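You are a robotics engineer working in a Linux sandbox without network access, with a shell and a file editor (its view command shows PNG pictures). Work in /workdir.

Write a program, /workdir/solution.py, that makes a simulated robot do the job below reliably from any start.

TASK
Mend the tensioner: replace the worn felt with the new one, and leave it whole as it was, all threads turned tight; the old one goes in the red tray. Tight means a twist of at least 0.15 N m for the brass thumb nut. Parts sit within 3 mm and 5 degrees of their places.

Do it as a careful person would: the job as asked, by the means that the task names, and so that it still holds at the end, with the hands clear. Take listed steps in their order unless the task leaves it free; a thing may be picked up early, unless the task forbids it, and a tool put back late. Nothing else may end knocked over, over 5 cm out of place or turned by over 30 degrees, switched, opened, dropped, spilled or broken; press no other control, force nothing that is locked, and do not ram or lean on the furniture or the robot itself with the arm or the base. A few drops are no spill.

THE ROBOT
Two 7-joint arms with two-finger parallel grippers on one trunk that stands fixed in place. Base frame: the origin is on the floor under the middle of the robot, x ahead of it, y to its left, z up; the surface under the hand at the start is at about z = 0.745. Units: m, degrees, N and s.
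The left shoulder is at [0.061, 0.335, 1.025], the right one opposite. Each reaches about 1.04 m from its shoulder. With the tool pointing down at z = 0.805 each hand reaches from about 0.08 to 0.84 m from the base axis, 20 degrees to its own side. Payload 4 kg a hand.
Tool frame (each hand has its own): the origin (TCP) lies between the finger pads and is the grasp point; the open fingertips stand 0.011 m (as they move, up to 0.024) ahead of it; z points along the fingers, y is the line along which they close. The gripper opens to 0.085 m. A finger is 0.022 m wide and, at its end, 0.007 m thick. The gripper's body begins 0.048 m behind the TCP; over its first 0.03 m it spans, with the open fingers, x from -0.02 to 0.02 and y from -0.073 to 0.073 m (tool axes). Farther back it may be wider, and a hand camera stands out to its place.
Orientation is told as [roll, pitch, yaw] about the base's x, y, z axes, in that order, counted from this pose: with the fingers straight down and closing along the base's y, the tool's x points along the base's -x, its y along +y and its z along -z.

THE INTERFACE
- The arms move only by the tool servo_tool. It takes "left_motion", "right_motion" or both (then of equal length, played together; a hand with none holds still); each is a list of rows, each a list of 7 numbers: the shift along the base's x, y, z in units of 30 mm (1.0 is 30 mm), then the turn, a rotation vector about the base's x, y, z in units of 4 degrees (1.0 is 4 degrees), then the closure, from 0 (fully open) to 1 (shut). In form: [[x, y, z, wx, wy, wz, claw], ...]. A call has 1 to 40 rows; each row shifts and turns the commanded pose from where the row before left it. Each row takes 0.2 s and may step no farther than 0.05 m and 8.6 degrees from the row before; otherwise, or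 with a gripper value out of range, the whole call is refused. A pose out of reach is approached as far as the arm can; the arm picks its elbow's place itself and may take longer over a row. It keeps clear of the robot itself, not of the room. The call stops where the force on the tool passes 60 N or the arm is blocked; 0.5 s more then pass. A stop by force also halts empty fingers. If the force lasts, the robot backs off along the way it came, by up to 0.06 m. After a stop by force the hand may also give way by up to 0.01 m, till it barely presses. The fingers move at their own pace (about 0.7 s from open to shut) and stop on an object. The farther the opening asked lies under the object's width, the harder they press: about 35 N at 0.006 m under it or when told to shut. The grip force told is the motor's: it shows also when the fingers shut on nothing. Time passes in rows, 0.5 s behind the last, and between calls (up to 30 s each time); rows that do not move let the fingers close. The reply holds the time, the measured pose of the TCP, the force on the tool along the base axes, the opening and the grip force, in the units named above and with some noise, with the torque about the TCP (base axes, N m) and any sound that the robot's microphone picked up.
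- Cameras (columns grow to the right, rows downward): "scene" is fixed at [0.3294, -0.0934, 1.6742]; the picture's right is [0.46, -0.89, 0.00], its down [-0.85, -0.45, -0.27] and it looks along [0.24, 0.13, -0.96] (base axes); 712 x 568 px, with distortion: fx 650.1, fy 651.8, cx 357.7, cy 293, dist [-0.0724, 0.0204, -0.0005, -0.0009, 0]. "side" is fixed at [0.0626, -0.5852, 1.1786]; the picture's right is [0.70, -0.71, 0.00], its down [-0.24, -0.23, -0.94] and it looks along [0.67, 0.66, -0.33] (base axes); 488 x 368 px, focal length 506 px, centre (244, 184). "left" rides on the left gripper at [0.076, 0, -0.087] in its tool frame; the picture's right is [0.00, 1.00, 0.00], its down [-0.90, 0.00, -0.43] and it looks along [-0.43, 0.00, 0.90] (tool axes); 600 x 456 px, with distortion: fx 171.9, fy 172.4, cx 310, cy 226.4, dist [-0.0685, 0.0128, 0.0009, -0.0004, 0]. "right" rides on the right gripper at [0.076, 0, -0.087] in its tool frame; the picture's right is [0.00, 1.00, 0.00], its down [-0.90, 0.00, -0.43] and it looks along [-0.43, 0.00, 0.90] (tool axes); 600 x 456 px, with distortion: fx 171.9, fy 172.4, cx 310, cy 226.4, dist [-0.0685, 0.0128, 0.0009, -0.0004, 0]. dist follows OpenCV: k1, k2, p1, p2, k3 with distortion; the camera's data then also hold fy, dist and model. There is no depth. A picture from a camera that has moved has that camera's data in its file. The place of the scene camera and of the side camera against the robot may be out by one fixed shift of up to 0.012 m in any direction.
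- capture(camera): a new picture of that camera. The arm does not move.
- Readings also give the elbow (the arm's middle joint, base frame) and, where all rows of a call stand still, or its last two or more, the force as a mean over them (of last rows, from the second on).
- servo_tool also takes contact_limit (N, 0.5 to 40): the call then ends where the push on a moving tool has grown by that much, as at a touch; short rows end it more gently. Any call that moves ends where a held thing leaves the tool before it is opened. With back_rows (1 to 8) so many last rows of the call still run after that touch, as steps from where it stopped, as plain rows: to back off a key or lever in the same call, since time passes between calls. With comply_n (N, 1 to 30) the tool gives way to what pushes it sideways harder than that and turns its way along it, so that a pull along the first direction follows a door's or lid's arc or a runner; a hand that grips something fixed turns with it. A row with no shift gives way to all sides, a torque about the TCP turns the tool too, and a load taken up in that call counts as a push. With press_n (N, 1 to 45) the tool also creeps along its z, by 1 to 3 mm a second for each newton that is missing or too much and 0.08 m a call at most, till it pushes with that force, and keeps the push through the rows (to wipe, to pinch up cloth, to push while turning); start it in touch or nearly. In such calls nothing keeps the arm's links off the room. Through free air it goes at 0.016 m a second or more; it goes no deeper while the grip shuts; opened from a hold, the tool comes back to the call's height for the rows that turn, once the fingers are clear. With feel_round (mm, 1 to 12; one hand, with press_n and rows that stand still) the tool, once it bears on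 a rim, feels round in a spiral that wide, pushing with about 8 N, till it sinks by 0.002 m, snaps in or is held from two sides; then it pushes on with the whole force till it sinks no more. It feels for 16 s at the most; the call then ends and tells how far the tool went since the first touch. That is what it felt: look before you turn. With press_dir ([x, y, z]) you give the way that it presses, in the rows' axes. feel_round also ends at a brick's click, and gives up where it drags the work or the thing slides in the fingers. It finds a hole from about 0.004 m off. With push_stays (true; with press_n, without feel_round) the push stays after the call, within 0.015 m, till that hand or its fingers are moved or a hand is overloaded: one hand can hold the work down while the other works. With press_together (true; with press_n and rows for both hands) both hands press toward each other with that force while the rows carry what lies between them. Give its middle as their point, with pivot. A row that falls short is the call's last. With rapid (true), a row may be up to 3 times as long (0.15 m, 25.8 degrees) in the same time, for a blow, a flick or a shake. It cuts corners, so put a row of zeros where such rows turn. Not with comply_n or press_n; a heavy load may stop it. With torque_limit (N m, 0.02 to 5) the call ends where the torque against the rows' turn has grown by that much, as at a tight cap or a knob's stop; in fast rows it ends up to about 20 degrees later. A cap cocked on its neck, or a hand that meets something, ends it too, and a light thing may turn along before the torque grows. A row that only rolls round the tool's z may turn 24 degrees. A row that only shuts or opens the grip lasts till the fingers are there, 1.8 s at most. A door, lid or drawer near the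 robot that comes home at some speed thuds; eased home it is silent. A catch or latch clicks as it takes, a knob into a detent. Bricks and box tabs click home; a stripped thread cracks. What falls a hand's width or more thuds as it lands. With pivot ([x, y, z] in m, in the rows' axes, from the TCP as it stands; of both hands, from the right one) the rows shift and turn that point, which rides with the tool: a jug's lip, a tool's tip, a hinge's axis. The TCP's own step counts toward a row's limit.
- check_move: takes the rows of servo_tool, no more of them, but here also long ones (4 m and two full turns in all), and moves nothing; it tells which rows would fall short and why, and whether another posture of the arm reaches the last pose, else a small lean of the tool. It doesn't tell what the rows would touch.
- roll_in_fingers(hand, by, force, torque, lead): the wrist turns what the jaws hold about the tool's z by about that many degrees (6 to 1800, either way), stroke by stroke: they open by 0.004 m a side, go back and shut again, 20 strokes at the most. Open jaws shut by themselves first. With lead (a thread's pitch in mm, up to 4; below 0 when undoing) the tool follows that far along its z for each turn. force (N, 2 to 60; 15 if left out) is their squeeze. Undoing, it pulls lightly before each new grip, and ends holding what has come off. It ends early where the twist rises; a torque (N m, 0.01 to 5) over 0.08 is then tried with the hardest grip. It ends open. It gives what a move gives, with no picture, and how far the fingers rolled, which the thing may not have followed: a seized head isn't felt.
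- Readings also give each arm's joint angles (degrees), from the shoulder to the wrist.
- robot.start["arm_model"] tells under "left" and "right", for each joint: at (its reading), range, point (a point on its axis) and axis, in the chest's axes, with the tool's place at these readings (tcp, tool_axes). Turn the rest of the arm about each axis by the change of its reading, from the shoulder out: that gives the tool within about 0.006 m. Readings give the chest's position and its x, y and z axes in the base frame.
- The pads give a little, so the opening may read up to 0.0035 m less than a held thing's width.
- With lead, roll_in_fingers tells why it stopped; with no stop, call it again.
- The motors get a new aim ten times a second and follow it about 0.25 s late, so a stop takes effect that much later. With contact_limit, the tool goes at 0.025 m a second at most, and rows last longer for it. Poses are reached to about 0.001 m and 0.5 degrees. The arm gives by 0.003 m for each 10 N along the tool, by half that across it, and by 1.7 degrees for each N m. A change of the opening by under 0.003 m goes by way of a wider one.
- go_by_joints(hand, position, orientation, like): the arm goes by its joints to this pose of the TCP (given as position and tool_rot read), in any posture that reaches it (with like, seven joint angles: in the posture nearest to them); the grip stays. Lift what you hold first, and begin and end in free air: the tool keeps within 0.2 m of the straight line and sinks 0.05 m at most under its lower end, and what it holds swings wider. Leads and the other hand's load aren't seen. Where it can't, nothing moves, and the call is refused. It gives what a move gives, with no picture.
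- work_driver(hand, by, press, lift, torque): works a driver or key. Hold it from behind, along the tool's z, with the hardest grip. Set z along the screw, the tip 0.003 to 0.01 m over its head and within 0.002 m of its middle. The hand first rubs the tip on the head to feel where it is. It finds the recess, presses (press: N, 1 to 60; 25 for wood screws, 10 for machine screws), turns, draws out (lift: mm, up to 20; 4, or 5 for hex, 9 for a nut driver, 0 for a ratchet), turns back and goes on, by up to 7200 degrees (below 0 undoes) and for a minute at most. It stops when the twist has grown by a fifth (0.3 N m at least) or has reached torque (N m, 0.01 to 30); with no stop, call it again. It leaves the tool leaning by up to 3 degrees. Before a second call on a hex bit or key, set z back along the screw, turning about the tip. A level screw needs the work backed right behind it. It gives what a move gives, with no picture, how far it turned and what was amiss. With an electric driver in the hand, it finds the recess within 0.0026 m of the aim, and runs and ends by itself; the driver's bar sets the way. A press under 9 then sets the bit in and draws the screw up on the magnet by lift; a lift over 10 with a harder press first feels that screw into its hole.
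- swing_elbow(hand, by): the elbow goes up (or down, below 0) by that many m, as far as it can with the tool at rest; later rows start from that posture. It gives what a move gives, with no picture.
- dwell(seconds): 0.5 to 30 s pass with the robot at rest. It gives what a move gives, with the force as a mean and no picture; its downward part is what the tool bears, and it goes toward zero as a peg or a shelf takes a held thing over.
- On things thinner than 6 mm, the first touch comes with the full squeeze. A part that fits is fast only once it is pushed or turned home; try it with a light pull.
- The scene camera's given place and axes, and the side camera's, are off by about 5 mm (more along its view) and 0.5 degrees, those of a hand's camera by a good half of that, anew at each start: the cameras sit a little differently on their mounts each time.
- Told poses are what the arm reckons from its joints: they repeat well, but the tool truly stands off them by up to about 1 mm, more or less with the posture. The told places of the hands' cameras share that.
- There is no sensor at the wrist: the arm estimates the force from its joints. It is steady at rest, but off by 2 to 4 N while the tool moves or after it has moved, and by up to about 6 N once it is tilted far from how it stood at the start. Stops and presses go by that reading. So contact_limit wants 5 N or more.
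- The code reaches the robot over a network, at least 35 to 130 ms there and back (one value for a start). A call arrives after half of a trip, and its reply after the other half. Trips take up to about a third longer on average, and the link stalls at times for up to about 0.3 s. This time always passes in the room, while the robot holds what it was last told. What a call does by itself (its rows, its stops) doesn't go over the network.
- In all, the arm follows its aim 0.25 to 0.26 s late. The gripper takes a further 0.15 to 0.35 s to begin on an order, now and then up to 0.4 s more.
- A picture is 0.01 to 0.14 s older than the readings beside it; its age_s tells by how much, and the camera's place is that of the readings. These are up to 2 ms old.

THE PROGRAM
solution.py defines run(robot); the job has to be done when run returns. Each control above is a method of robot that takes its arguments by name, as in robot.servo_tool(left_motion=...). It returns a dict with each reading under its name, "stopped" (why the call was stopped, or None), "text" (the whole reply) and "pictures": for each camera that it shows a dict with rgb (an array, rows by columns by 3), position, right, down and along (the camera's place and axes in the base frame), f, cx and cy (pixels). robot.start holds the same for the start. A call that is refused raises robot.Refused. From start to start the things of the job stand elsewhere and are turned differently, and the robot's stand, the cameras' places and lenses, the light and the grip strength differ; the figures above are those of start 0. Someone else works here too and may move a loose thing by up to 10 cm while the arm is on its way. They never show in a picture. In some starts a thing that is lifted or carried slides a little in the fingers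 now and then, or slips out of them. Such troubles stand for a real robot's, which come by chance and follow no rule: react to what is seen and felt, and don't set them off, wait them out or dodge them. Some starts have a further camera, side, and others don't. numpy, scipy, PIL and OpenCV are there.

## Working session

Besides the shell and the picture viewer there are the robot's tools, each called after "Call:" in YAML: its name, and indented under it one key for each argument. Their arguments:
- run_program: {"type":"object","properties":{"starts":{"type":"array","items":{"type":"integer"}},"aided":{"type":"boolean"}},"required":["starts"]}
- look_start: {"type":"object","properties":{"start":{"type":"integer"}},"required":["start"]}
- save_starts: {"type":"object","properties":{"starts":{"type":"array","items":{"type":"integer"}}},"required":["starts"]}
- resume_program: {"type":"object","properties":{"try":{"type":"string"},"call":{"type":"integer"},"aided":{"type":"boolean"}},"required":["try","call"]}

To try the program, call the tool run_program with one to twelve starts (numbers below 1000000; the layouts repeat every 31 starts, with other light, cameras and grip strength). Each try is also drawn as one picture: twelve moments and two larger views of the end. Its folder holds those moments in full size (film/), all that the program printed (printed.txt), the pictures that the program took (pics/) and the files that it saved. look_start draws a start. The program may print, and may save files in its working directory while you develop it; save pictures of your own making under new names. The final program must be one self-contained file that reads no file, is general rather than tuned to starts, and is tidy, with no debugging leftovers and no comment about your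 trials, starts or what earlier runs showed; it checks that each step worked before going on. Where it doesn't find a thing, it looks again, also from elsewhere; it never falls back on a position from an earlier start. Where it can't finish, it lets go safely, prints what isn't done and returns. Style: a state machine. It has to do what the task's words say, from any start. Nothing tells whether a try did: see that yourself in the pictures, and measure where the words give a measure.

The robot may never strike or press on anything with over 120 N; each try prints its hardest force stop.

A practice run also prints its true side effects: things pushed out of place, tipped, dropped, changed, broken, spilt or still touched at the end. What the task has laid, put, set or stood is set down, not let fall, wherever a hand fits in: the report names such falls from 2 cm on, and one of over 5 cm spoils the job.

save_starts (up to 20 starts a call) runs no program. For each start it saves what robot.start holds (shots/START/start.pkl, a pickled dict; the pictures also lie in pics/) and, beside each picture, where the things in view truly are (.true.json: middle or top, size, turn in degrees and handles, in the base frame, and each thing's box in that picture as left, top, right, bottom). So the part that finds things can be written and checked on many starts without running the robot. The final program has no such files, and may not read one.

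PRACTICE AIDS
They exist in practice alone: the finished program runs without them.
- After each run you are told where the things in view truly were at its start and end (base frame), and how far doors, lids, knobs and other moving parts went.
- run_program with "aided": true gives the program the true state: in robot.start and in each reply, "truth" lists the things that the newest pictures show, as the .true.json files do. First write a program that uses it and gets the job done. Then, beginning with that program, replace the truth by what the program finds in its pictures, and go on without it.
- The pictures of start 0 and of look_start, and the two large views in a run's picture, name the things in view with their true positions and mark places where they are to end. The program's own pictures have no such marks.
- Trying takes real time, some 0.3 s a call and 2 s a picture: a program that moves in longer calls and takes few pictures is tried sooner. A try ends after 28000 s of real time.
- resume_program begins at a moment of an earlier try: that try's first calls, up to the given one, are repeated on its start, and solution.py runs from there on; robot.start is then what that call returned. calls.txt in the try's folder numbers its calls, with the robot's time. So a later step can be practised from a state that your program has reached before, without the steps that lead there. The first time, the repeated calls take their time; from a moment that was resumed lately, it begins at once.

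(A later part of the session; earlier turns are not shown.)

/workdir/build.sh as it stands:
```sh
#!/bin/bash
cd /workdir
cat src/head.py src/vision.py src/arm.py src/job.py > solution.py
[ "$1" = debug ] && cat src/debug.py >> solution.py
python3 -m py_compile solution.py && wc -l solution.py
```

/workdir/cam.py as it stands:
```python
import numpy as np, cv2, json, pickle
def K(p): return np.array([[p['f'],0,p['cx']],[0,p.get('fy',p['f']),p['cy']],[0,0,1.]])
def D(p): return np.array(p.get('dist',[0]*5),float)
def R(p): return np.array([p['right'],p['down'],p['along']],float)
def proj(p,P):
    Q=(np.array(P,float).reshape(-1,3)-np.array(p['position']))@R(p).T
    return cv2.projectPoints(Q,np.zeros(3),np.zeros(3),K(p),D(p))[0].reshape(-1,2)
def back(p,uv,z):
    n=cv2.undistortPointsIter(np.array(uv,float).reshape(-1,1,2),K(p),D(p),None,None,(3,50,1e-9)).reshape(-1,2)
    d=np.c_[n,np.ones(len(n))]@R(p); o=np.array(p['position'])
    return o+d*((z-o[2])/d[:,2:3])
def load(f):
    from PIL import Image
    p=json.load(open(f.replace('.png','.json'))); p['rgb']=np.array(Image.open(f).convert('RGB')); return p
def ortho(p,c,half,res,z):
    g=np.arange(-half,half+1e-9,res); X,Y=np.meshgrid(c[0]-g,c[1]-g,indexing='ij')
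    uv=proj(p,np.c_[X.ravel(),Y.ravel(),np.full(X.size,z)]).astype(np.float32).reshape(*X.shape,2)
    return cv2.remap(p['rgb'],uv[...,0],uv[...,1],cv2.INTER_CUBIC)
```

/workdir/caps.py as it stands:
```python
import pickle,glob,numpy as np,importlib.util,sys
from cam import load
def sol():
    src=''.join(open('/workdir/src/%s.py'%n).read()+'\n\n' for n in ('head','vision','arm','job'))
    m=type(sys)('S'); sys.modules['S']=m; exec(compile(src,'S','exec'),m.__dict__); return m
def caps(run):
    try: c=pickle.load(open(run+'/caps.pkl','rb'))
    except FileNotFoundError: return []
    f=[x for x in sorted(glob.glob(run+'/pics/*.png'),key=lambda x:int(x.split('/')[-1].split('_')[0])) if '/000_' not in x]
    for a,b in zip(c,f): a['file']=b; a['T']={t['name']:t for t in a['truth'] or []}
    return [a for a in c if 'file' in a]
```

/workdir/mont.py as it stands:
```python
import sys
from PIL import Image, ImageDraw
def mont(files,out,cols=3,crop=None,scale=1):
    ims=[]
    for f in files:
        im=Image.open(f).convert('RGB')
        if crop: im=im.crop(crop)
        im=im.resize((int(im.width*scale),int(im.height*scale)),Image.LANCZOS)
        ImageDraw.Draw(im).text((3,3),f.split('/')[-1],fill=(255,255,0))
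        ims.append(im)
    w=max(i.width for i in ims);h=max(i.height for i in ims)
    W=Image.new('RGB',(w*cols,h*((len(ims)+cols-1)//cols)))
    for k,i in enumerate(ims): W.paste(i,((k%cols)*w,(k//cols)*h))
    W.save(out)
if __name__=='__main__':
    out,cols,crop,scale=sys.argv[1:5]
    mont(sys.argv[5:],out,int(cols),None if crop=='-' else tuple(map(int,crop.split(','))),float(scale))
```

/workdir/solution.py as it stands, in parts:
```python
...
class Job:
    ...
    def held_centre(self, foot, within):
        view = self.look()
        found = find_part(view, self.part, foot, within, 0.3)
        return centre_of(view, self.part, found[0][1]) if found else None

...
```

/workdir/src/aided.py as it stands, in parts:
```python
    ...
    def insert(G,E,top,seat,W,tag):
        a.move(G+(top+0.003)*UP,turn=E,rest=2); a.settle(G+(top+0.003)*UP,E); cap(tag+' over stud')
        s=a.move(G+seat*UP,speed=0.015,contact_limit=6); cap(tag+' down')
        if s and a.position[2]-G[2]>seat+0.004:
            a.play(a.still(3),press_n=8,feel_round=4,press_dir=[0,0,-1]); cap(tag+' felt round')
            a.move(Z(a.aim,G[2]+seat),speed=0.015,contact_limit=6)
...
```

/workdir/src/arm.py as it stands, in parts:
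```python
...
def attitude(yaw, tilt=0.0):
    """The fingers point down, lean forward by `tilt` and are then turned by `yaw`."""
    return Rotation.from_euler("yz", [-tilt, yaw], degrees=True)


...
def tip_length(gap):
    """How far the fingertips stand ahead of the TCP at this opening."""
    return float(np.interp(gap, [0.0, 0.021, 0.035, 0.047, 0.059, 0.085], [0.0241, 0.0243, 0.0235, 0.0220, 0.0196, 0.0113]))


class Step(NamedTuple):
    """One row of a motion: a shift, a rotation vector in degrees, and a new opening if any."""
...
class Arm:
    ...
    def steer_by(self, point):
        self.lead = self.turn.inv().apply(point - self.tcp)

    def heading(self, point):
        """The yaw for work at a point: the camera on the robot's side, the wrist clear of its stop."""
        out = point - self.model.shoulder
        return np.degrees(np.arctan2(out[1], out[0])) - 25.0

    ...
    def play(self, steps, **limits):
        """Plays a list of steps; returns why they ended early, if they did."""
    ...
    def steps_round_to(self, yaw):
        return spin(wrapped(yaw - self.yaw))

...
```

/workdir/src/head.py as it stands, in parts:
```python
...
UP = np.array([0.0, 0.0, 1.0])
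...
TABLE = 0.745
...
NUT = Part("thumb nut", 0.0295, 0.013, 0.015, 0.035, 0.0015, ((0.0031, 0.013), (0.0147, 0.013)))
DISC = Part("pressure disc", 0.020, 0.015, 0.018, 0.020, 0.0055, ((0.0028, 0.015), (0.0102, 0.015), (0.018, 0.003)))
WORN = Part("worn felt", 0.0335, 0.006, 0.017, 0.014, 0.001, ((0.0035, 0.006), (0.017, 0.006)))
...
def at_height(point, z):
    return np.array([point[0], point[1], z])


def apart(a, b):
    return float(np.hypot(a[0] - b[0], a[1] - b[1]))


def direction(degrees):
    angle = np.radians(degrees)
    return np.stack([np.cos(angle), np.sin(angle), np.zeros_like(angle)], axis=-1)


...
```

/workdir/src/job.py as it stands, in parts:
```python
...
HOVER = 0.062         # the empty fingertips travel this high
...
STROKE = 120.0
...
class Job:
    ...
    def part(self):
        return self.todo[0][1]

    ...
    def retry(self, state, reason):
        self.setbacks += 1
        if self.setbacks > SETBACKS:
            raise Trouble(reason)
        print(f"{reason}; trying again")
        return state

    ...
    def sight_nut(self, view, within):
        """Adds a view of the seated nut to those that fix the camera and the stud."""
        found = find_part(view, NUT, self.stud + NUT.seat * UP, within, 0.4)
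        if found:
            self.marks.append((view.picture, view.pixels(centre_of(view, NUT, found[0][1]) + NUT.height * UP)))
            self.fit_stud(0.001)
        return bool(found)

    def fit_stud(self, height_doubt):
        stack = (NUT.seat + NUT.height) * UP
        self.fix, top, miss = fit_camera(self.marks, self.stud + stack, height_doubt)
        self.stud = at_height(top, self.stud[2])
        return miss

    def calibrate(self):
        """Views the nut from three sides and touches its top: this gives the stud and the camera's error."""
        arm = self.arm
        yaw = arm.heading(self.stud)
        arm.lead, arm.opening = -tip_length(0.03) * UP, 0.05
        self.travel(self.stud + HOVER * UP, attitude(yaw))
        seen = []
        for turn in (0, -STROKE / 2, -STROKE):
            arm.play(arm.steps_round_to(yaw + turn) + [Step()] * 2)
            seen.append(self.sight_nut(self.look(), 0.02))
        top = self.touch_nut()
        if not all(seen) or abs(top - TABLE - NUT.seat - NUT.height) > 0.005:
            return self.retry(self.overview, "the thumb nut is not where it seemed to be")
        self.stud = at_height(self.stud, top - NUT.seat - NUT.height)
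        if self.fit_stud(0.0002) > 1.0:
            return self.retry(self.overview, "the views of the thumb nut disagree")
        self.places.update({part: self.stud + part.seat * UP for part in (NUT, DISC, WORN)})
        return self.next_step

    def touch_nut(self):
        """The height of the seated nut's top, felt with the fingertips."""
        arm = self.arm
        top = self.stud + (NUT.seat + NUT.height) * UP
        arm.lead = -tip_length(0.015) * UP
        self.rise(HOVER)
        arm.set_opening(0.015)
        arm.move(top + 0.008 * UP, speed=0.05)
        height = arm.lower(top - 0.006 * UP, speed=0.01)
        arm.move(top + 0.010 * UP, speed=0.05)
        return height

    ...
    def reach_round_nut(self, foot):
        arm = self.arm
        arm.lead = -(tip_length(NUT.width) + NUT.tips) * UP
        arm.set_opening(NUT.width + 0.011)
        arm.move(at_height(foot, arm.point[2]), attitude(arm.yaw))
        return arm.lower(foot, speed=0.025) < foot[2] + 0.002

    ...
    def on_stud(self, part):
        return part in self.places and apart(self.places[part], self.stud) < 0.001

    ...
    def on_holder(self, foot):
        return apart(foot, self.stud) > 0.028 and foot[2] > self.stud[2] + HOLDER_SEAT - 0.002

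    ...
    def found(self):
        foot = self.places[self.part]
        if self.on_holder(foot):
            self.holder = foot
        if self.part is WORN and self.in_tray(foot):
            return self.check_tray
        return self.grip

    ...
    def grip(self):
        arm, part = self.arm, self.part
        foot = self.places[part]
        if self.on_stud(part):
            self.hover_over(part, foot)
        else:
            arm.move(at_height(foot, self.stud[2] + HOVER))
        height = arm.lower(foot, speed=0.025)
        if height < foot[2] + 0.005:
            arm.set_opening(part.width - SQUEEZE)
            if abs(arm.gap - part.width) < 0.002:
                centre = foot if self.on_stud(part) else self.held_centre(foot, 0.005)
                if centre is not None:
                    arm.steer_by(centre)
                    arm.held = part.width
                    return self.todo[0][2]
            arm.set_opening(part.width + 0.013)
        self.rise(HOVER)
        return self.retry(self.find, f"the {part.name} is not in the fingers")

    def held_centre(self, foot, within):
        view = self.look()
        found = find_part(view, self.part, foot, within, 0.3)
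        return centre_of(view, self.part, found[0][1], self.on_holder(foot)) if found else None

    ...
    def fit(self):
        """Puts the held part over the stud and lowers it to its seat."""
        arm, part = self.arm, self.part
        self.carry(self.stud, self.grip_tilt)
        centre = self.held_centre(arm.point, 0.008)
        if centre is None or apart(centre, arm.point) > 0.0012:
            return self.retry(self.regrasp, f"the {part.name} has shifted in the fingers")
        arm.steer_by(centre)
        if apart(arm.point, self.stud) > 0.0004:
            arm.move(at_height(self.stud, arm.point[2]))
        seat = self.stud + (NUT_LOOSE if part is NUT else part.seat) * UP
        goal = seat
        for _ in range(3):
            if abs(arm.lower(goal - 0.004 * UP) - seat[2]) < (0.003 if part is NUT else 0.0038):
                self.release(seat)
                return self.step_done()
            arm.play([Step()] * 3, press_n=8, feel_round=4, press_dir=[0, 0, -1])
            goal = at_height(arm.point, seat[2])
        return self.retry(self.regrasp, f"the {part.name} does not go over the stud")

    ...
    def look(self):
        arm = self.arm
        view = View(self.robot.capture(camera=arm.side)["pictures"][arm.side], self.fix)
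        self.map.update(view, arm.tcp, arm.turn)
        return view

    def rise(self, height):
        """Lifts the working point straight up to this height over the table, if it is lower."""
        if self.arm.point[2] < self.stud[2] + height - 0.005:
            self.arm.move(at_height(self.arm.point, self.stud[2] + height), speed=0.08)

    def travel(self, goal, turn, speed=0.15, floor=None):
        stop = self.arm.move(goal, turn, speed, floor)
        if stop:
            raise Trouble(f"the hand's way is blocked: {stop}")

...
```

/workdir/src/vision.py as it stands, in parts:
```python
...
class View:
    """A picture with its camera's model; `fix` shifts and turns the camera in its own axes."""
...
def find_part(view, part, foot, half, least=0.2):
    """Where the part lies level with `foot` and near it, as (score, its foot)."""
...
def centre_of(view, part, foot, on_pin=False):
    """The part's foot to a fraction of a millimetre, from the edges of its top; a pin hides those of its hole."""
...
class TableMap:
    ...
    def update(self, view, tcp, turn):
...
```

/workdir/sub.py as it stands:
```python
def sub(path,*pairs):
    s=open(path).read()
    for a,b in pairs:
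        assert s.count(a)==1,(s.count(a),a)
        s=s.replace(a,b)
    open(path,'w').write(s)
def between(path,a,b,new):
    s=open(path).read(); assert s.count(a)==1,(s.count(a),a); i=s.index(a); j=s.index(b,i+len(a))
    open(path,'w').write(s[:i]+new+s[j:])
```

```bash
cd /workdir && cat > v/t3.py <<'E'
import sys; sys.path.insert(0,'/workdir')
from caps import *
S=sol()
N={'new felt':('new felt',S.NEW),'worn felt':('worn felt',S.WORN),'pressure disc':('sprung pressure disc',S.DISC),'thumb nut':('brass thumb nut',S.NUT)}
for r in sys.argv[1:]:
    C=caps(r); row=[]
    true=np.array([*C[0]['T']['brass thumb nut']['centre'][:2],0.745]); off=C[-1]['stud']-true
    for c in C:
        if c['cam']=='scene' or c['state'] not in('find','grip','fit') : continue
        tn,P=N[c['part']]; t=c['T'].get(tn)
        if not t or S.apart(t['centre'],c['tcp'])>0.02: continue
        p=np.array(t['centre'])-[0,0,P.height/2]+off
        pin=bool(P is S.NEW and abs(t['centre'][2]-0.766)<0.0015)
        if c['state']!='fit': p[2]=c['stud'][2]+(0.018 if pin else 0)
        v=S.View(load(c['file']),c['fix'])
        f=S.find_part(v,P,p,0.008,0.05)
        if not f: continue
        e=1000*(S.centre_of(v,P,f[0][1],pin)-p); d=S.direction(c['rot'][2])
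        row.append('%s.%s %+.1f'%(c['part'].split()[1][0],c['state'][:3],e@d))
    print(r[5:],(off*1000).round(1),' '.join(row))
E
python3 v/t3.py runs/015_* runs/014_start1 runs/014_start6 runs/014_start14; python3 - <<'E'
from caps import *
from mont import mont
C={c['n']:c for c in caps('runs/015_start4')}
mont([C[n]['file'] for n in (7,139,143,146,115,129)],'v/m.png',3,(270,205,350,290),6)
E
```

```text
015_start0 [-0.1  0.2  0.2] f.fin +0.2 f.gri +1.2 f.fit +1.4 d.fin +0.1 d.gri +1.3 d.fit +1.4 n.fin -0.3 n.gri +1.4 n.fit +1.0
015_start10 [ 0.8  0.6 -0.2] f.fin -0.5 f.fin -0.7 f.gri +0.4 f.fit +0.3 d.fin -0.2 d.gri +0.7 d.fit +1.1 n.fin -0.8 n.gri +1.4 n.fit +1.4
015_start12 [-0.4 -0.4  0.1] f.fin -0.3 f.gri +0.2 f.fit +0.2 d.fin +0.4 d.gri +0.4 d.fit +0.6 n.fin +0.6 n.gri -0.0 n.fit +1.0
015_start13 [-0.3 -0.4 -0. ] f.fin +0.8 f.gri -0.8 f.fit +0.0 d.fin +0.2 d.gri +1.1 d.fit -0.0 n.fin -0.1 n.gri +0.6 n.fit -0.2
015_start15 [ 0.2  0.5 -0.3] f.fin +1.0 f.fin +0.1 f.fin +0.3 f.gri +1.7 f.fit +1.3 d.fin -0.0 d.gri +1.6 d.fit +1.8 n.fin +0.3 n.gri +2.2 n.fin +0.5 n.gri +1.4 n.fit +1.8
015_start2 [ 0.4 -0.2 -0.1] f.fin +0.2 f.fin -0.0 f.gri -2.4 f.fit -0.5 d.fin +0.0 d.gri -0.2 d.fit +0.0 d.fin +0.1 d.gri +0.1 d.fin +0.1 d.gri -0.2 d.fit +0.1 n.fin +0.4 n.gri +0.4 n.fit -0.2
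015_start28 [-0.  -0.9  0.1] f.fin -1.5 f.fin -0.2 f.gri +1.9 f.fit +1.6 d.fin +0.6 d.gri +1.6 d.fit +1.1 n.fin +0.5 n.fin -0.4 n.gri +2.1 n.fit +1.2
015_start3 [ 0.1 -0.5  0.6] f.fin +0.1 f.gri +0.1 f.fit -0.6 d.fin +0.4 d.gri +0.4 d.fit -0.3 n.fin -1.3 n.gri -0.1 n.fit +0.0
015_start4 [ 0.3 -1.5  1.2] f.fin -0.8 f.fin -0.9 f.gri +1.5 f.fit +1.4 d.fin -0.3 d.gri +1.6 d.fit +1.1 n.fin -0.8 n.gri +1.3 n.fit +2.1
015_start5 [-0.4  0.1  0.1] f.fin +1.3 f.gri -1.6 f.fit +0.4 f.fin +0.5 f.fin +0.9
015_start8 [-0.   0.9 -0.1] f.fin -0.5 f.fin +0.0 f.gri +0.7 f.fit +0.5 d.fin +0.2 d.gri +1.0 d.fit +0.5 n.fin +0.3 n.gri +0.4 n.fit +0.9
015_start9 [-0.3 -0.2 -0.1] f.fin -0.0 f.fin -0.3 f.gri +0.8 f.fit +0.2 d.fin +0.2 d.gri +1.2 d.fit +0.8 n.fin -0.3 n.gri +0.8 n.fit +1.2
014_start1 [ 0.1  0.  -0.2] f.fin -0.6 f.fin -0.7 f.gri +0.4 f.fit -0.5 d.fin -0.3 d.gri +0.2 d.fit -0.0 n.fin -0.3 n.fin -0.2 n.gri +0.3 n.fit +0.0
014_start6 [ 0.4 -0.6  0.5] f.fin -0.1 f.fin -0.1 f.gri +0.3 f.fit +1.4 d.fin -0.3 d.gri +0.6 d.fit -0.2 n.fin +0.1 n.gri +0.6 n.fit +0.5
014_start14 [-0.9  0.1 -0.3] f.fin +0.0 f.gri +0.7 f.fit +0.5 d.fin +0.3 d.gri +1.2 d.fit +1.1 n.fin +0.4 n.gri +0.5 n.fit -0.1
```

View /workdir/v/m.png

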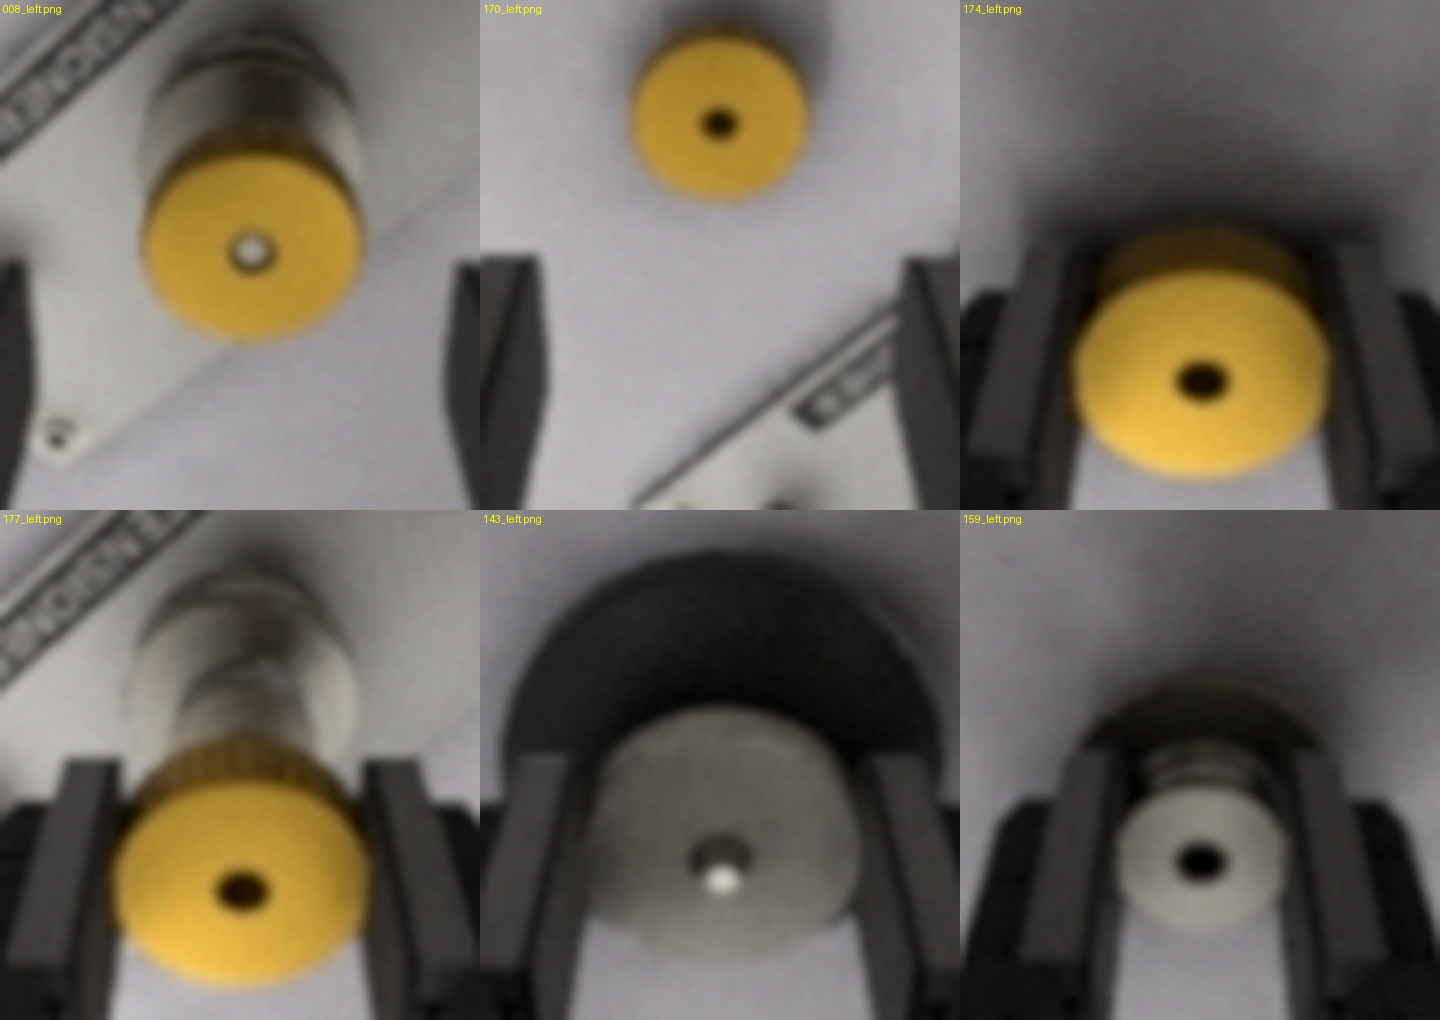

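```bash
cd /workdir && python3 - <<'E'
from sub import *
between('src/job.py','    def calibrate(self):','    def touch_nut(self):','''    def circle_nut(self, turns):
        """Views the seated nut with the hand turned to several sides; tells whether each view shows it."""
        for turn in turns:
            self.arm.play(self.arm.steps_round_to(self.arm.heading(self.stud) + turn) + [Step()] * 2)
            if not self.sight_nut(self.look(), 0.02):
                return False
        return True

    def calibrate(self):
        """Views the nut from all round and touches its top: this gives the stud and the camera's error."""
        arm = self.arm
        arm.lead, arm.opening = -tip_length(0.03) * UP, 0.05
        self.travel(self.stud + (HOVER + 0.02) * UP, attitude(arm.heading(self.stud)))
        if not self.circle_nut((0, -STROKE / 2, -STROKE)):
            return self.retry(self.overview, "the thumb nut is not where it seemed to be")
        level = self.touch_nut() - NUT.seat - NUT.height
        if abs(level - TABLE) > 0.005:
            return self.retry(self.overview, "the thumb nut is not felt where it was seen")
        self.stud = at_height(self.stud, level)
        self.fit_stud(0.0002)
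        if not (self.reach_round_nut(self.stud + NUT.seat * UP) and self.circle_nut((-STROKE, 0))) or self.fit_stud(0.0002) > 1.0:
            self.rise(HOVER)
            return self.retry(self.overview, "the views of the thumb nut disagree")
        self.places.update({part: self.stud + part.seat * UP for part in (NUT, DISC, WORN)})
        return self.next_step

''')
sub('src/job.py',
("centre = foot if self.on_stud(part) else self.held_centre(foot, 0.005)","centre = foot if self.on_stud(part) or self.on_holder(foot) else self.held_centre(foot, 0.005)"),
("return centre_of(view, self.part, found[0][1], self.on_holder(foot)) if found else None","return centre_of(view, self.part, found[0][1]) if found else None"),
("apart(centre, arm.point) > 0.0012:","apart(centre, arm.point) > 0.002:"),
('''        arm.steer_by(centre)
        if apart(arm.point, self.stud) > 0.0004:''','''        arm.steer_by((centre + arm.point) / 2)
        if apart(arm.point, self.stud) > 0.0004:'''))
E
./build.sh debug
cat > slides.py <<'E'
import sys,re,numpy as np
from scipy.spatial.transform import Rotation as R
K={'thumb nut':'nut','pressure disc':'disc','worn felt':'worn','new felt':'new'}
for run in sys.argv[1:]:
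    pos={}; part=None; ref=None; st=''
    for l in open(run+'/log.txt'):
        m=re.match(r'== (\w+) (.*)',l)
        if m: st=m.group(1); part=K.get(m.group(2).strip())
        old=dict(pos)
        for n,v,t in re.findall(r'(nut|disc|worn|new|tray|hold) (\[[^\]]*\]) t(\d+)',l): pos[n]=(np.array(eval(v)),int(t))
        m=re.match(r'(\d+) (\S+) \w+ \d+.* p (\[[^\]]*\]) r (\[[^\]]*\]) F \[[^\]]*\] g (\S+) (\S+)',l)
        held=m and float(m.group(6))>10 and st not in('unscrew','screw')
        for n in pos:
            if n in old and not(held and n==part) and np.linalg.norm(pos[n][0]-old[n][0])>0.012 and 'CAP' not in l:
                print(run[5:],l.split()[0],st,part,'JUMP',n,old[n][0],'->',pos[n][0],'t',pos[n][1],'SLIP' if 'left the tool' in l else '','tcp',m and m.group(3))
        if not m: continue
        if 'left the tool' in l and np.linalg.norm(pos[part][0]-old[part][0])<=0.012: print(run[5:],m.group(1),st,part,'SLIP',old[part][0],'->',pos[part][0],'t',pos[part][1],'tcp',m.group(3))
        if held and part in pos:
            T=R.from_euler('xyz',eval(m.group(4)),degrees=True); o=1000*T.inv().apply(pos[part][0]-np.array(eval(m.group(3))))
            if ref is not None and np.linalg.norm(o-ref)>1.7: print(run[5:],m.group(1),st,part,'SLIDE',(o-ref).round(1),'tilt',pos[part][1],'tcp',m.group(3)); ref=o
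            if ref is None: ref=o
        else: ref=None
E
python3 slides.py runs/015_* runs/014_start1 runs/014_start6 runs/014_start14
```

```text
1147 solution.py
015_start10 96 park disc SLIDE [-0.3  0.9 -3.3] tilt 1 tcp [0.5824, 0.0939, 0.8112]
015_start13 87 park nut SLIDE [-0.1  0.1  3.1] tilt 0 tcp [0.6339, 0.0669, 0.7685]
015_start15 151 fit nut SLIP [0.584 0.014 0.752] -> [0.583 0.013 0.751] t 0 tcp [0.5844, 0.0137, 0.8056]
015_start2 136 fit disc SLIDE [ 0.  -0.2 -4.3] tilt 0 tcp [0.7209, 0.0596, 0.8266]
015_start2 151 fit disc SLIP [ 0.595 -0.056  0.753] -> [ 0.599 -0.053  0.753] t 0 tcp [0.5954, -0.0563, 0.8105]
015_start28 141 grip nut JUMP nut [ 0.628 -0.191  0.751] -> [ 0.573 -0.19   0.751] t 0  tcp [0.6267, -0.1928, 0.769]
015_start5 95 park disc SLIP [0.67  0.11  0.773] -> [0.67  0.11  0.772] t 0 tcp [0.6698, 0.11, 0.8281]
015_start5 127 fit new SLIDE [-0.3  0.2  2.3] tilt 1 tcp [0.6719, 0.1088, 0.8186]
014_start1 144 find nut JUMP nut [0.633 0.06  0.751] -> [ 0.644 -0.006  0.751] t 0  tcp [0.6323, 0.0597, 0.8312]
```

Call:
run_program:
  starts: [5,7,11,16,17,18,19,20,21,22,25,26]
  aided: true

```text
start 5: the program ran to its end; ended at 453 s after 238 calls; force stops 0; side effects: none; picture: runs/016_start5/film.png
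truly, at the start (base frame, m): new felt middle [0.63, 0.289, 0.766], turned -59.0 degrees; sprung pressure disc middle [0.67, 0.11, 0.772], turned -90.0 degrees; brass thumb nut middle [0.67, 0.11, 0.786], turned -90.0 degrees; worn felt middle [0.67, 0.11, 0.762], turned -90.0 degrees; scrap dish top [0.62, -0.12, 0.749], turned -90.0 degrees; red tray middle [0.62, -0.12, 0.755], turned -90.0 degrees; coil turns tester middle [0.615, -0.343, 0.802], turned 0.0 degrees; felt holder middle [0.63, 0.289, 0.759], turned -59.0 degrees
truly, at the end (base frame, m): new felt middle [0.67, 0.11, 0.762], turned -63.0 degrees; sprung pressure disc middle [0.67, 0.11, 0.772], turned -92.0 degrees; brass thumb nut middle [0.67, 0.11, 0.786], turned 1.0 degrees; worn felt middle [0.62, -0.118, 0.752], turned -109.0 degrees; scrap dish top [0.618, -0.121, 0.749], turned -90.0 degrees; felt holder middle [0.63, 0.289, 0.759], turned -59.0 degrees; red tray middle [0.618, -0.121, 0.755], turned -90.0 degrees; tensioner leaflet middle [0.912, 0.193, 0.878], turned -92.0 degrees; tester power slider middle [0.565, -0.42, 0.783], slid to 0.0 (shut 0.0, open 0.018); coil turns tester middle [0.615, -0.343, 0.802], turned 0.0 degrees; blue test button middle [0.639, -0.42, 0.776], slid to -0.0 (shut 0.0, open 0.003)
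truly, parts that move: tester power slider slides from 0 (shut) to 18 (open) mm: 0 at the start, 0 to 0 on the way, 0 at the end; blue test button slides from 0 (shut) to 3 (open) mm: -0 at the start, -0 to -0 on the way, -0 at the end
the pressure disc slipped out; trying again
left 0 setbacks 1

start 7: the program ran to its end; ended at 382 s after 238 calls; force stops 0; side effects: none; picture: runs/016_start7/film.png
truly, at the start (base frame, m): new felt middle [0.582, 0.29, 0.766], turned -66.0 degrees; sprung pressure disc middle [0.62, 0.06, 0.772], turned -90.0 degrees; brass thumb nut middle [0.62, 0.06, 0.786], turned -90.0 degrees; worn felt middle [0.62, 0.06, 0.762], turned -90.0 degrees; scrap dish top [0.57, -0.17, 0.749], turned -90.0 degrees; felt holder middle [0.582, 0.29, 0.759], turned -66.0 degrees; coil turns tester middle [0.565, -0.393, 0.802], turned 0.0 degrees; red tray middle [0.57, -0.17, 0.755], turned -90.0 degrees; tester power slider middle [0.515, -0.47, 0.783], slid to 0.0 (shut 0.0, open 0.018); blue test button middle [0.589, -0.47, 0.776], slid to -0.0 (shut 0.0, open 0.003)
truly, at the end (base frame, m): new felt middle [0.598, 0.165, 0.748], turned -87.0 degrees; sprung pressure disc middle [0.534, 0.134, 0.753], turned -90.0 degrees; brass thumb nut middle [0.533, 0.059, 0.751], turned 20.0 degrees; worn felt middle [0.574, -0.169, 0.752], turned -110.0 degrees; scrap dish top [0.572, -0.17, 0.749], turned -90.0 degrees; felt holder middle [0.582, 0.29, 0.759], turned -66.0 degrees; tester power slider middle [0.515, -0.47, 0.783], slid to 0.0 (shut 0.0, open 0.018); coil turns tester middle [0.565, -0.393, 0.802], turned 0.0 degrees; red tray middle [0.572, -0.17, 0.755], turned -90.0 degrees; tensioner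 leaflet middle [0.885, 0.114, 0.878], turned -90.0 degrees; blue test button middle [0.589, -0.47, 0.776], slid to -0.0 (shut 0.0, open 0.003)
truly, parts that move: tester power slider slides from 0 (shut) to 18 (open) mm: 0 at the start, 0 to 0 on the way, 0 at the end; blue test button slides from 0 (shut) to 3 (open) mm: -0 at the start, -0 to -0 on the way, -0 at the end
the new felt slipped out; trying again
the new felt is not in the fingers; trying again
the new felt is not in the fingers; trying again
the new felt is not in the fingers; trying again
the new felt is not in the fingers; trying again
the new felt is not in the fingers; trying again
the new felt is not in the fingers; trying again
the new felt slipped out; trying again
the new felt is not in the fingers; trying again
the new felt is not in the fingers; trying again
the new felt is not in the fingers; trying again
the new felt is not in the fingers; trying again
the new felt is not in the fingers; trying again
the new felt is not in the fingers; trying again
Stopped: the new felt is not in the fingers. Not done: fit the new felt; fit the pressure disc; put the thumb nut on; turn the thumb nut tight.
left 4 setbacks 15

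start 11: the program ran to its end; ended at 410 s after 223 calls; force stops 0; side effects: none; picture: runs/016_start11/film.png
truly, at the start (base frame, m): new felt middle [0.601, 0.413, 0.766], turned -68.0 degrees; sprung pressure disc middle [0.67, 0.16, 0.772], turned -90.0 degrees; brass thumb nut middle [0.67, 0.16, 0.786], turned -90.0 degrees; worn felt middle [0.67, 0.16, 0.762], turned -90.0 degrees; scrap dish top [0.62, -0.07, 0.749], turned -90.0 degrees; felt holder middle [0.601, 0.413, 0.759], turned -68.0 degrees; red tray middle [0.62, -0.07, 0.755], turned -90.0 degrees; coil turns tester middle [0.615, -0.292, 0.802], turned 0.0 degrees; tensioner leaflet middle [0.853, 0.186, 0.878], turned -101.0 degrees
truly, at the end (base frame, m): new felt middle [0.67, 0.161, 0.762], turned -91.0 degrees; sprung pressure disc middle [0.669, 0.16, 0.772], turned -90.0 degrees; brass thumb nut middle [0.67, 0.16, 0.786], turned -117.0 degrees; worn felt middle [0.619, -0.068, 0.752], turned -108.0 degrees; scrap dish top [0.62, -0.07, 0.749], turned -90.0 degrees; tensioner leaflet middle [0.853, 0.186, 0.878], turned -101.0 degrees; red tray middle [0.62, -0.07, 0.755], turned -90.0 degrees; felt holder middle [0.601, 0.413, 0.759], turned -68.0 degrees; tester power slider middle [0.565, -0.37, 0.783], slid to 0.0 (shut 0.0, open 0.018); coil turns tester middle [0.615, -0.292, 0.802], turned 0.0 degrees; blue test button middle [0.639, -0.37, 0.776], slid to -0.0 (shut 0.0, open 0.003)
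truly, parts that move: tester power slider slides from 0 (shut) to 18 (open) mm: 0 at the start, 0 to 0 on the way, 0 at the end; blue test button slides from 0 (shut) to 3 (open) mm: -0 at the start, -0 to -0 on the way, -0 at the end
left 0 setbacks 0

start 16: the program ran to its end; ended at 463 s after 231 calls; force stops 0; side effects: none; picture: runs/016_start16/film.png
truly, at the start (base frame, m): new felt middle [0.696, 0.218, 0.766], turned -80.0 degrees; sprung pressure disc middle [0.72, 0.06, 0.772], turned -90.0 degrees; brass thumb nut middle [0.72, 0.06, 0.786], turned -90.0 degrees; worn felt middle [0.72, 0.06, 0.762], turned -90.0 degrees; scrap dish top [0.67, -0.17, 0.749], turned -90.0 degrees; red tray middle [0.67, -0.17, 0.755], turned -90.0 degrees; felt holder middle [0.696, 0.218, 0.759], turned -80.0 degrees; coil turns tester middle [0.665, -0.393, 0.802], turned 0.0 degrees
truly, at the end (base frame, m): new felt middle [0.72, 0.06, 0.762], turned -93.0 degrees; sprung pressure disc middle [0.72, 0.06, 0.772], turned -91.0 degrees; brass thumb nut middle [0.72, 0.06, 0.786], turned -1.0 degrees; worn felt middle [0.666, -0.164, 0.752], turned -108.0 degrees; scrap dish top [0.668, -0.171, 0.749], turned -90.0 degrees; felt holder middle [0.696, 0.218, 0.759], turned -80.0 degrees; red tray middle [0.668, -0.171, 0.755], turned -90.0 degrees; tensioner leaflet middle [0.939, 0.032, 0.878], turned -101.0 degrees; tester power slider middle [0.615, -0.47, 0.783], slid to 0.0 (shut 0.0, open 0.018); coil turns tester middle [0.665, -0.393, 0.802], turned 0.0 degrees
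truly, parts that move: tester power slider slides from 0 (shut) to 18 (open) mm: 0 at the start, 0 to 0 on the way, 0 at the end; blue test button slides from 0 (shut) to 3 (open) mm: -0 at the start, -0 to -0 on the way, -0 at the end
left 0 setbacks 0

start 17: the program ran to its end; ended at 470 s after 232 calls; force stops 0; side effects: none; picture: runs/016_start17/film.png
truly, at the start (base frame, m): new felt middle [0.646, 0.344, 0.766], turned -111.0 degrees; sprung pressure disc middle [0.72, 0.16, 0.772], turned -90.0 degrees; brass thumb nut middle [0.72, 0.16, 0.786], turned -90.0 degrees; worn felt middle [0.72, 0.16, 0.762], turned -90.0 degrees; scrap dish top [0.67, -0.07, 0.749], turned -90.0 degrees; felt holder middle [0.646, 0.344, 0.759], turned -111.0 degrees; red tray middle [0.67, -0.07, 0.755], turned -90.0 degrees; coil turns tester middle [0.665, -0.293, 0.802], turned 0.0 degrees
truly, at the end (base frame, m): new felt middle [0.72, 0.16, 0.762], turned -126.0 degrees; sprung pressure disc middle [0.719, 0.16, 0.772], turned -89.0 degrees; brass thumb nut middle [0.72, 0.16, 0.786], turned -123.0 degrees; worn felt middle [0.669, -0.068, 0.752], turned -106.0 degrees; scrap dish top [0.671, -0.071, 0.749], turned -90.0 degrees; felt holder middle [0.646, 0.344, 0.759], turned -111.0 degrees; red tray middle [0.671, -0.071, 0.755], turned -90.0 degrees; tensioner leaflet middle [0.912, 0.198, 0.878], turned -75.0 degrees; tester power slider middle [0.615, -0.37, 0.783], slid to 0.0 (shut 0.0, open 0.018); coil turns tester middle [0.665, -0.293, 0.802], turned 0.0 degrees
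truly, parts that move: tester power slider slides from 0 (shut) to 18 (open) mm: 0 at the start, 0 to 0 on the way, 0 at the end; blue test button slides from 0 (shut) to 3 (open) mm: -0 at the start, -0 to -0 on the way, -0 at the end
the thumb nut is not in the fingers; trying again
left 0 setbacks 1

start 18: the program ran to its end; ended at 873 s after 425 calls; force stops 0; side effects: none; picture: runs/016_start18/film.png
truly, at the start (base frame, m): new felt middle [0.61, 0.426, 0.766], turned -90.0 degrees; sprung pressure disc middle [0.72, 0.16, 0.772], turned -90.0 degrees; brass thumb nut middle [0.72, 0.16, 0.786], turned -90.0 degrees; worn felt middle [0.72, 0.16, 0.762], turned -90.0 degrees; scrap dish top [0.67, -0.07, 0.749], turned -90.0 degrees; felt holder middle [0.61, 0.426, 0.759], turned -90.0 degrees; coil turns tester middle [0.665, -0.293, 0.802], turned 0.0 degrees; red tray middle [0.67, -0.07, 0.755], turned -90.0 degrees
truly, at the end (base frame, m): new felt middle [0.72, 0.16, 0.762], turned -116.0 degrees; sprung pressure disc middle [0.72, 0.16, 0.772], turned -93.0 degrees; brass thumb nut middle [0.719, 0.16, 0.786], turned -25.0 degrees; worn felt middle [0.67, -0.067, 0.752], turned -107.0 degrees; scrap dish top [0.671, -0.071, 0.749], turned -90.0 degrees; red tray middle [0.671, -0.071, 0.755], turned -90.0 degrees; tensioner leaflet middle [0.925, 0.137, 0.878], turned -76.0 degrees; felt holder middle [0.61, 0.426, 0.759], turned -90.0 degrees; tester power slider middle [0.615, -0.37, 0.783], slid to 0.0 (shut 0.0, open 0.018)
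truly, parts that move: tester power slider slides from 0 (shut) to 18 (open) mm: 0 at the start, 0 to 0 on the way, 0 at the end; blue test button slides from 0 (shut) to 3 (open) mm: -0 at the start, -0 to -0 on the way, -0 at the end
the thumb nut slipped out; trying again
the thumb nut is not in the fingers; trying again
the thumb nut does not go over the stud; trying again
the thumb nut does not go over the stud; trying again
the thumb nut slipped out; trying again
the thumb nut is not in the fingers; trying again
the thumb nut does not go over the stud; trying again
the thumb nut does not go over the stud; trying again
the thumb nut does not go over the stud; trying again
the thumb nut does not go over the stud; trying again
the thumb nut does not go over the stud; trying again
the thumb nut does not go over the stud; trying again
the thumb nut does not go over the stud; trying again
the thumb nut does not go over the stud; trying again
Stopped: the thumb nut does not go over the stud. Not done: put the thumb nut on; turn the thumb nut tight.
left 2 setbacks 15

start 19: the program ran to its end; ended at 510 s after 249 calls; force stops 0; side effects: none; picture: runs/016_start19/film.png
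truly, at the start (base frame, m): new felt middle [0.579, 0.35, 0.766], turned -105.0 degrees; sprung pressure disc middle [0.62, 0.11, 0.772], turned -90.0 degrees; brass thumb nut middle [0.62, 0.11, 0.786], turned -90.0 degrees; scrap dish top [0.57, -0.12, 0.749], turned -90.0 degrees; felt holder middle [0.579, 0.35, 0.759], turned -105.0 degrees; red tray middle [0.57, -0.12, 0.755], turned -90.0 degrees; coil turns tester middle [0.565, -0.343, 0.802], turned 0.0 degrees; tester power slider middle [0.515, -0.42, 0.783], slid to 0.0 (shut 0.0, open 0.018); blue test button middle [0.589, -0.42, 0.776], slid to -0.0 (shut 0.0, open 0.003); tensioner leaflet middle [0.876, 0.177, 0.878], turned -87.0 degrees
truly, at the end (base frame, m): new felt middle [0.621, 0.11, 0.762], turned -128.0 degrees; sprung pressure disc middle [0.62, 0.11, 0.772], turned -90.0 degrees; brass thumb nut middle [0.62, 0.11, 0.786], turned 0.0 degrees; worn felt middle [0.57, -0.119, 0.752], turned -111.0 degrees; scrap dish top [0.57, -0.12, 0.749], turned -90.0 degrees; red tray middle [0.57, -0.12, 0.755], turned -90.0 degrees; felt holder middle [0.579, 0.35, 0.759], turned -105.0 degrees; tester power slider middle [0.515, -0.42, 0.783], slid to 0.0 (shut 0.0, open 0.018); tensioner leaflet middle [0.876, 0.177, 0.878], turned -87.0 degrees; coil turns tester middle [0.565, -0.343, 0.802], turned 0.0 degrees; blue test button middle [0.589, -0.42, 0.776], slid to -0.0 (shut 0.0, open 0.003)
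truly, parts that move: tester power slider slides from 0 (shut) to 18 (open) mm: 0 at the start, 0 to 0 on the way, 0 at the end; blue test button slides from 0 (shut) to 3 (open) mm: -0 at the start, -0 to -0 on the way, -0 at the end
left 0 setbacks 0

start 20: the program ran to its end; ended at 562 s after 277 calls; force stops 0; side effects: none; picture: runs/016_start20/film.png
truly, at the start (base frame, m): new felt middle [0.589, 0.308, 0.766], turned -59.0 degrees; sprung pressure disc middle [0.67, 0.11, 0.772], turned -90.0 degrees; brass thumb nut middle [0.67, 0.11, 0.786], turned -90.0 degrees; worn felt middle [0.67, 0.11, 0.762], turned -90.0 degrees; scrap dish top [0.62, -0.12, 0.749], turned -90.0 degrees; felt holder middle [0.589, 0.308, 0.759], turned -59.0 degrees; red tray middle [0.62, -0.12, 0.755], turned -90.0 degrees; coil turns tester middle [0.615, -0.343, 0.802], turned 0.0 degrees
truly, at the end (base frame, m): new felt middle [0.67, 0.11, 0.762], turned -77.0 degrees; sprung pressure disc middle [0.669, 0.11, 0.772], turned -91.0 degrees; brass thumb nut middle [0.67, 0.11, 0.786], turned -120.0 degrees; worn felt middle [0.62, -0.119, 0.752], turned -109.0 degrees; scrap dish top [0.62, -0.121, 0.749], turned -90.0 degrees; felt holder middle [0.589, 0.308, 0.759], turned -59.0 degrees; tensioner leaflet middle [0.855, 0.12, 0.878], turned -104.0 degrees; red tray middle [0.62, -0.121, 0.755], turned -90.0 degrees; tester power slider middle [0.565, -0.42, 0.783], slid to 0.0 (shut 0.0, open 0.018); coil turns tester middle [0.615, -0.343, 0.802], turned 0.0 degrees; blue test button middle [0.639, -0.42, 0.776], slid to -0.0 (shut 0.0, open 0.003)
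truly, parts that move: tester power slider slides from 0 (shut) to 18 (open) mm: 0 at the start, 0 to 0 on the way, 0 at the end; blue test button slides from 0 (shut) to 3 (open) mm: -0 at the start, -0 to -0 on the way, -0 at the end
the pressure disc slipped out; trying again
the pressure disc is not in the fingers; trying again
the pressure disc does not go over the stud; trying again
the pressure disc finds no footing; trying again
the pressure disc finds no footing; trying again
the pressure disc finds no footing; trying again
the pressure disc slipped out; trying again
left 0 setbacks 7

start 21: the program ran to its end; ended at 444 s after 227 calls; force stops 0; side effects: none; picture: runs/016_start21/film.png
truly, at the start (base frame, m): new felt middle [0.653, 0.285, 0.766], turned -86.0 degrees; sprung pressure disc middle [0.67, 0.11, 0.772], turned -90.0 degrees; brass thumb nut middle [0.67, 0.11, 0.786], turned -90.0 degrees; worn felt middle [0.67, 0.11, 0.762], turned -90.0 degrees; scrap dish top [0.62, -0.12, 0.749], turned -90.0 degrees; red tray middle [0.62, -0.12, 0.755], turned -90.0 degrees; coil turns tester middle [0.615, -0.342, 0.802], turned 0.0 degrees; felt holder middle [0.653, 0.285, 0.759], turned -86.0 degrees
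truly, at the end (base frame, m): new felt middle [0.67, 0.11, 0.762], turned -102.0 degrees; sprung pressure disc middle [0.67, 0.111, 0.772], turned -90.0 degrees; brass thumb nut middle [0.67, 0.11, 0.786], turned -123.0 degrees; worn felt middle [0.621, -0.12, 0.752], turned -109.0 degrees; scrap dish top [0.62, -0.12, 0.749], turned -90.0 degrees; felt holder middle [0.653, 0.285, 0.759], turned -86.0 degrees; red tray middle [0.62, -0.12, 0.755], turned -90.0 degrees; tensioner leaflet middle [0.859, 0.182, 0.878], turned -75.0 degrees; tester power slider middle [0.565, -0.42, 0.783], slid to 0.0 (shut 0.0, open 0.018); coil turns tester middle [0.615, -0.342, 0.802], turned 0.0 degrees; blue test button middle [0.639, -0.42, 0.776], slid to -0.0 (shut 0.0, open 0.003)
truly, parts that move: tester power slider slides from 0 (shut) to 18 (open) mm: 0 at the start, 0 to 0 on the way, 0 at the end; blue test button slides from 0 (shut) to 3 (open) mm: -0 at the start, -0 to -0 on the way, -0 at the end
left 0 setbacks 0

start 22: the program ran to its end; ended at 468 s after 242 calls; force stops 0; side effects: none; picture: runs/016_start22/film.png
truly, at the start (base frame, m): new felt middle [0.652, 0.377, 0.766], turned -74.0 degrees; sprung pressure disc middle [0.67, 0.16, 0.772], turned -90.0 degrees; brass thumb nut middle [0.67, 0.16, 0.786], turned -90.0 degrees; worn felt middle [0.67, 0.16, 0.762], turned -90.0 degrees; scrap dish top [0.62, -0.07, 0.749], turned -90.0 degrees; felt holder middle [0.652, 0.377, 0.759], turned -74.0 degrees; coil turns tester middle [0.615, -0.293, 0.802], turned 0.0 degrees; red tray middle [0.62, -0.07, 0.755], turned -90.0 degrees; tester power slider middle [0.565, -0.37, 0.783], slid to 0.0 (shut 0.0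, open 0.018); tensioner leaflet middle [0.892, 0.179, 0.878], turned -96.0 degrees
truly, at the end (base frame, m): new felt middle [0.67, 0.159, 0.762], turned -93.0 degrees; sprung pressure disc middle [0.67, 0.16, 0.772], turned -89.0 degrees; brass thumb nut middle [0.67, 0.16, 0.786], turned -66.0 degrees; worn felt middle [0.619, -0.069, 0.752], turned -108.0 degrees; scrap dish top [0.62, -0.07, 0.749], turned -90.0 degrees; felt holder middle [0.652, 0.377, 0.759], turned -74.0 degrees; red tray middle [0.62, -0.07, 0.755], turned -90.0 degrees; tensioner leaflet middle [0.892, 0.179, 0.878], turned -96.0 degrees; tester power slider middle [0.565, -0.37, 0.783], slid to 0.0 (shut 0.0, open 0.018); coil turns tester middle [0.615, -0.293, 0.802], turned 0.0 degrees; blue test button middle [0.639, -0.37, 0.776], slid to -0.0 (shut 0.0, open 0.003)
truly, parts that move: tester power slider slides from 0 (shut) to 18 (open) mm: 0 at the start, 0 to 0 on the way, 0 at the end; blue test button slides from 0 (shut) to 3 (open) mm: -0 at the start, -0 to -0 on the way, -0 at the end
the thumb nut slipped out; trying again
the thumb nut is not in the fingers; trying again
left 0 setbacks 2

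start 25: the program ran to its end; ended at 441 s after 225 calls; force stops 0; side effects: none; picture: runs/016_start25/film.png
truly, at the start (base frame, m): new felt middle [0.74, 0.271, 0.766], turned -112.0 degrees; sprung pressure disc middle [0.72, 0.06, 0.772], turned -90.0 degrees; brass thumb nut middle [0.72, 0.06, 0.786], turned -90.0 degrees; worn felt middle [0.72, 0.06, 0.762], turned -90.0 degrees; scrap dish top [0.623, 0.047, 0.749], turned 107.0 degrees; red tray middle [0.623, 0.047, 0.755], turned 107.0 degrees; felt holder middle [0.74, 0.271, 0.759], turned -112.0 degrees; coil turns tester middle [0.665, -0.392, 0.802], turned 0.0 degrees
truly, at the end (base frame, m): new felt middle [0.72, 0.06, 0.762], turned -128.0 degrees; sprung pressure disc middle [0.72, 0.06, 0.772], turned -92.0 degrees; brass thumb nut middle [0.72, 0.06, 0.786], turned -3.0 degrees; worn felt middle [0.626, 0.049, 0.752], turned -96.0 degrees; scrap dish top [0.625, 0.048, 0.749], turned 107.0 degrees; red tray middle [0.625, 0.048, 0.755], turned 107.0 degrees; felt holder middle [0.74, 0.27, 0.759], turned -112.0 degrees; tensioner leaflet middle [0.951, 0.143, 0.878], turned -94.0 degrees; tester power slider middle [0.615, -0.47, 0.783], slid to 0.0 (shut 0.0, open 0.018); coil turns tester middle [0.665, -0.392, 0.802], turned 0.0 degrees
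truly, parts that move: tester power slider slides from 0 (shut) to 18 (open) mm: 0 at the start, 0 to 0 on the way, 0 at the end
left 0 setbacks 0

start 26: the program ran to its end; ended at 453 s after 241 calls; force stops 0; side effects: none; picture: runs/016_start26/film.png
truly, at the start (base frame, m): new felt middle [0.577, 0.249, 0.766], turned -65.0 degrees; sprung pressure disc middle [0.67, 0.01, 0.772], turned -90.0 degrees; brass thumb nut middle [0.67, 0.01, 0.786], turned -90.0 degrees; worn felt middle [0.67, 0.01, 0.762], turned -90.0 degrees; scrap dish top [0.571, 0.111, 0.749], turned 41.0 degrees; coil turns tester middle [0.615, -0.442, 0.802], turned 0.0 degrees; felt holder middle [0.577, 0.249, 0.759], turned -65.0 degrees; tester power slider middle [0.565, -0.52, 0.783], slid to 0.0 (shut 0.0, open 0.018); blue test button middle [0.639, -0.52, 0.776], slid to -0.0 (shut 0.0, open 0.003); red tray middle [0.571, 0.111, 0.755], turned 41.0 degrees
truly, at the end (base frame, m): new felt middle [0.67, 0.011, 0.762], turned -70.0 degrees; sprung pressure disc middle [0.67, 0.01, 0.772], turned -97.0 degrees; brass thumb nut middle [0.67, 0.01, 0.786], turned -6.0 degrees; worn felt middle [0.569, 0.115, 0.752], turned -86.0 degrees; scrap dish top [0.571, 0.111, 0.749], turned 41.0 degrees; red tray middle [0.571, 0.111, 0.755], turned 41.0 degrees; tensioner leaflet middle [0.849, 0.03, 0.878], turned -98.0 degrees; felt holder middle [0.577, 0.249, 0.759], turned -65.0 degrees; tester power slider middle [0.565, -0.52, 0.783], slid to 0.0 (shut 0.0, open 0.018); coil turns tester middle [0.615, -0.442, 0.802], turned 0.0 degrees; blue test button middle [0.639, -0.52, 0.776], slid to -0.0 (shut 0.0, open 0.003)
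truly, parts that move: tester power slider slides from 0 (shut) to 18 (open) mm: 0 at the start, 0 to 0 on the way, 0 at the end; blue test button slides from 0 (shut) to 3 (open) mm: -0 at the start, -0 to -0 on the way, -0 at the end
the pressure disc slipped out; trying again
left 0 setbacks 1
```

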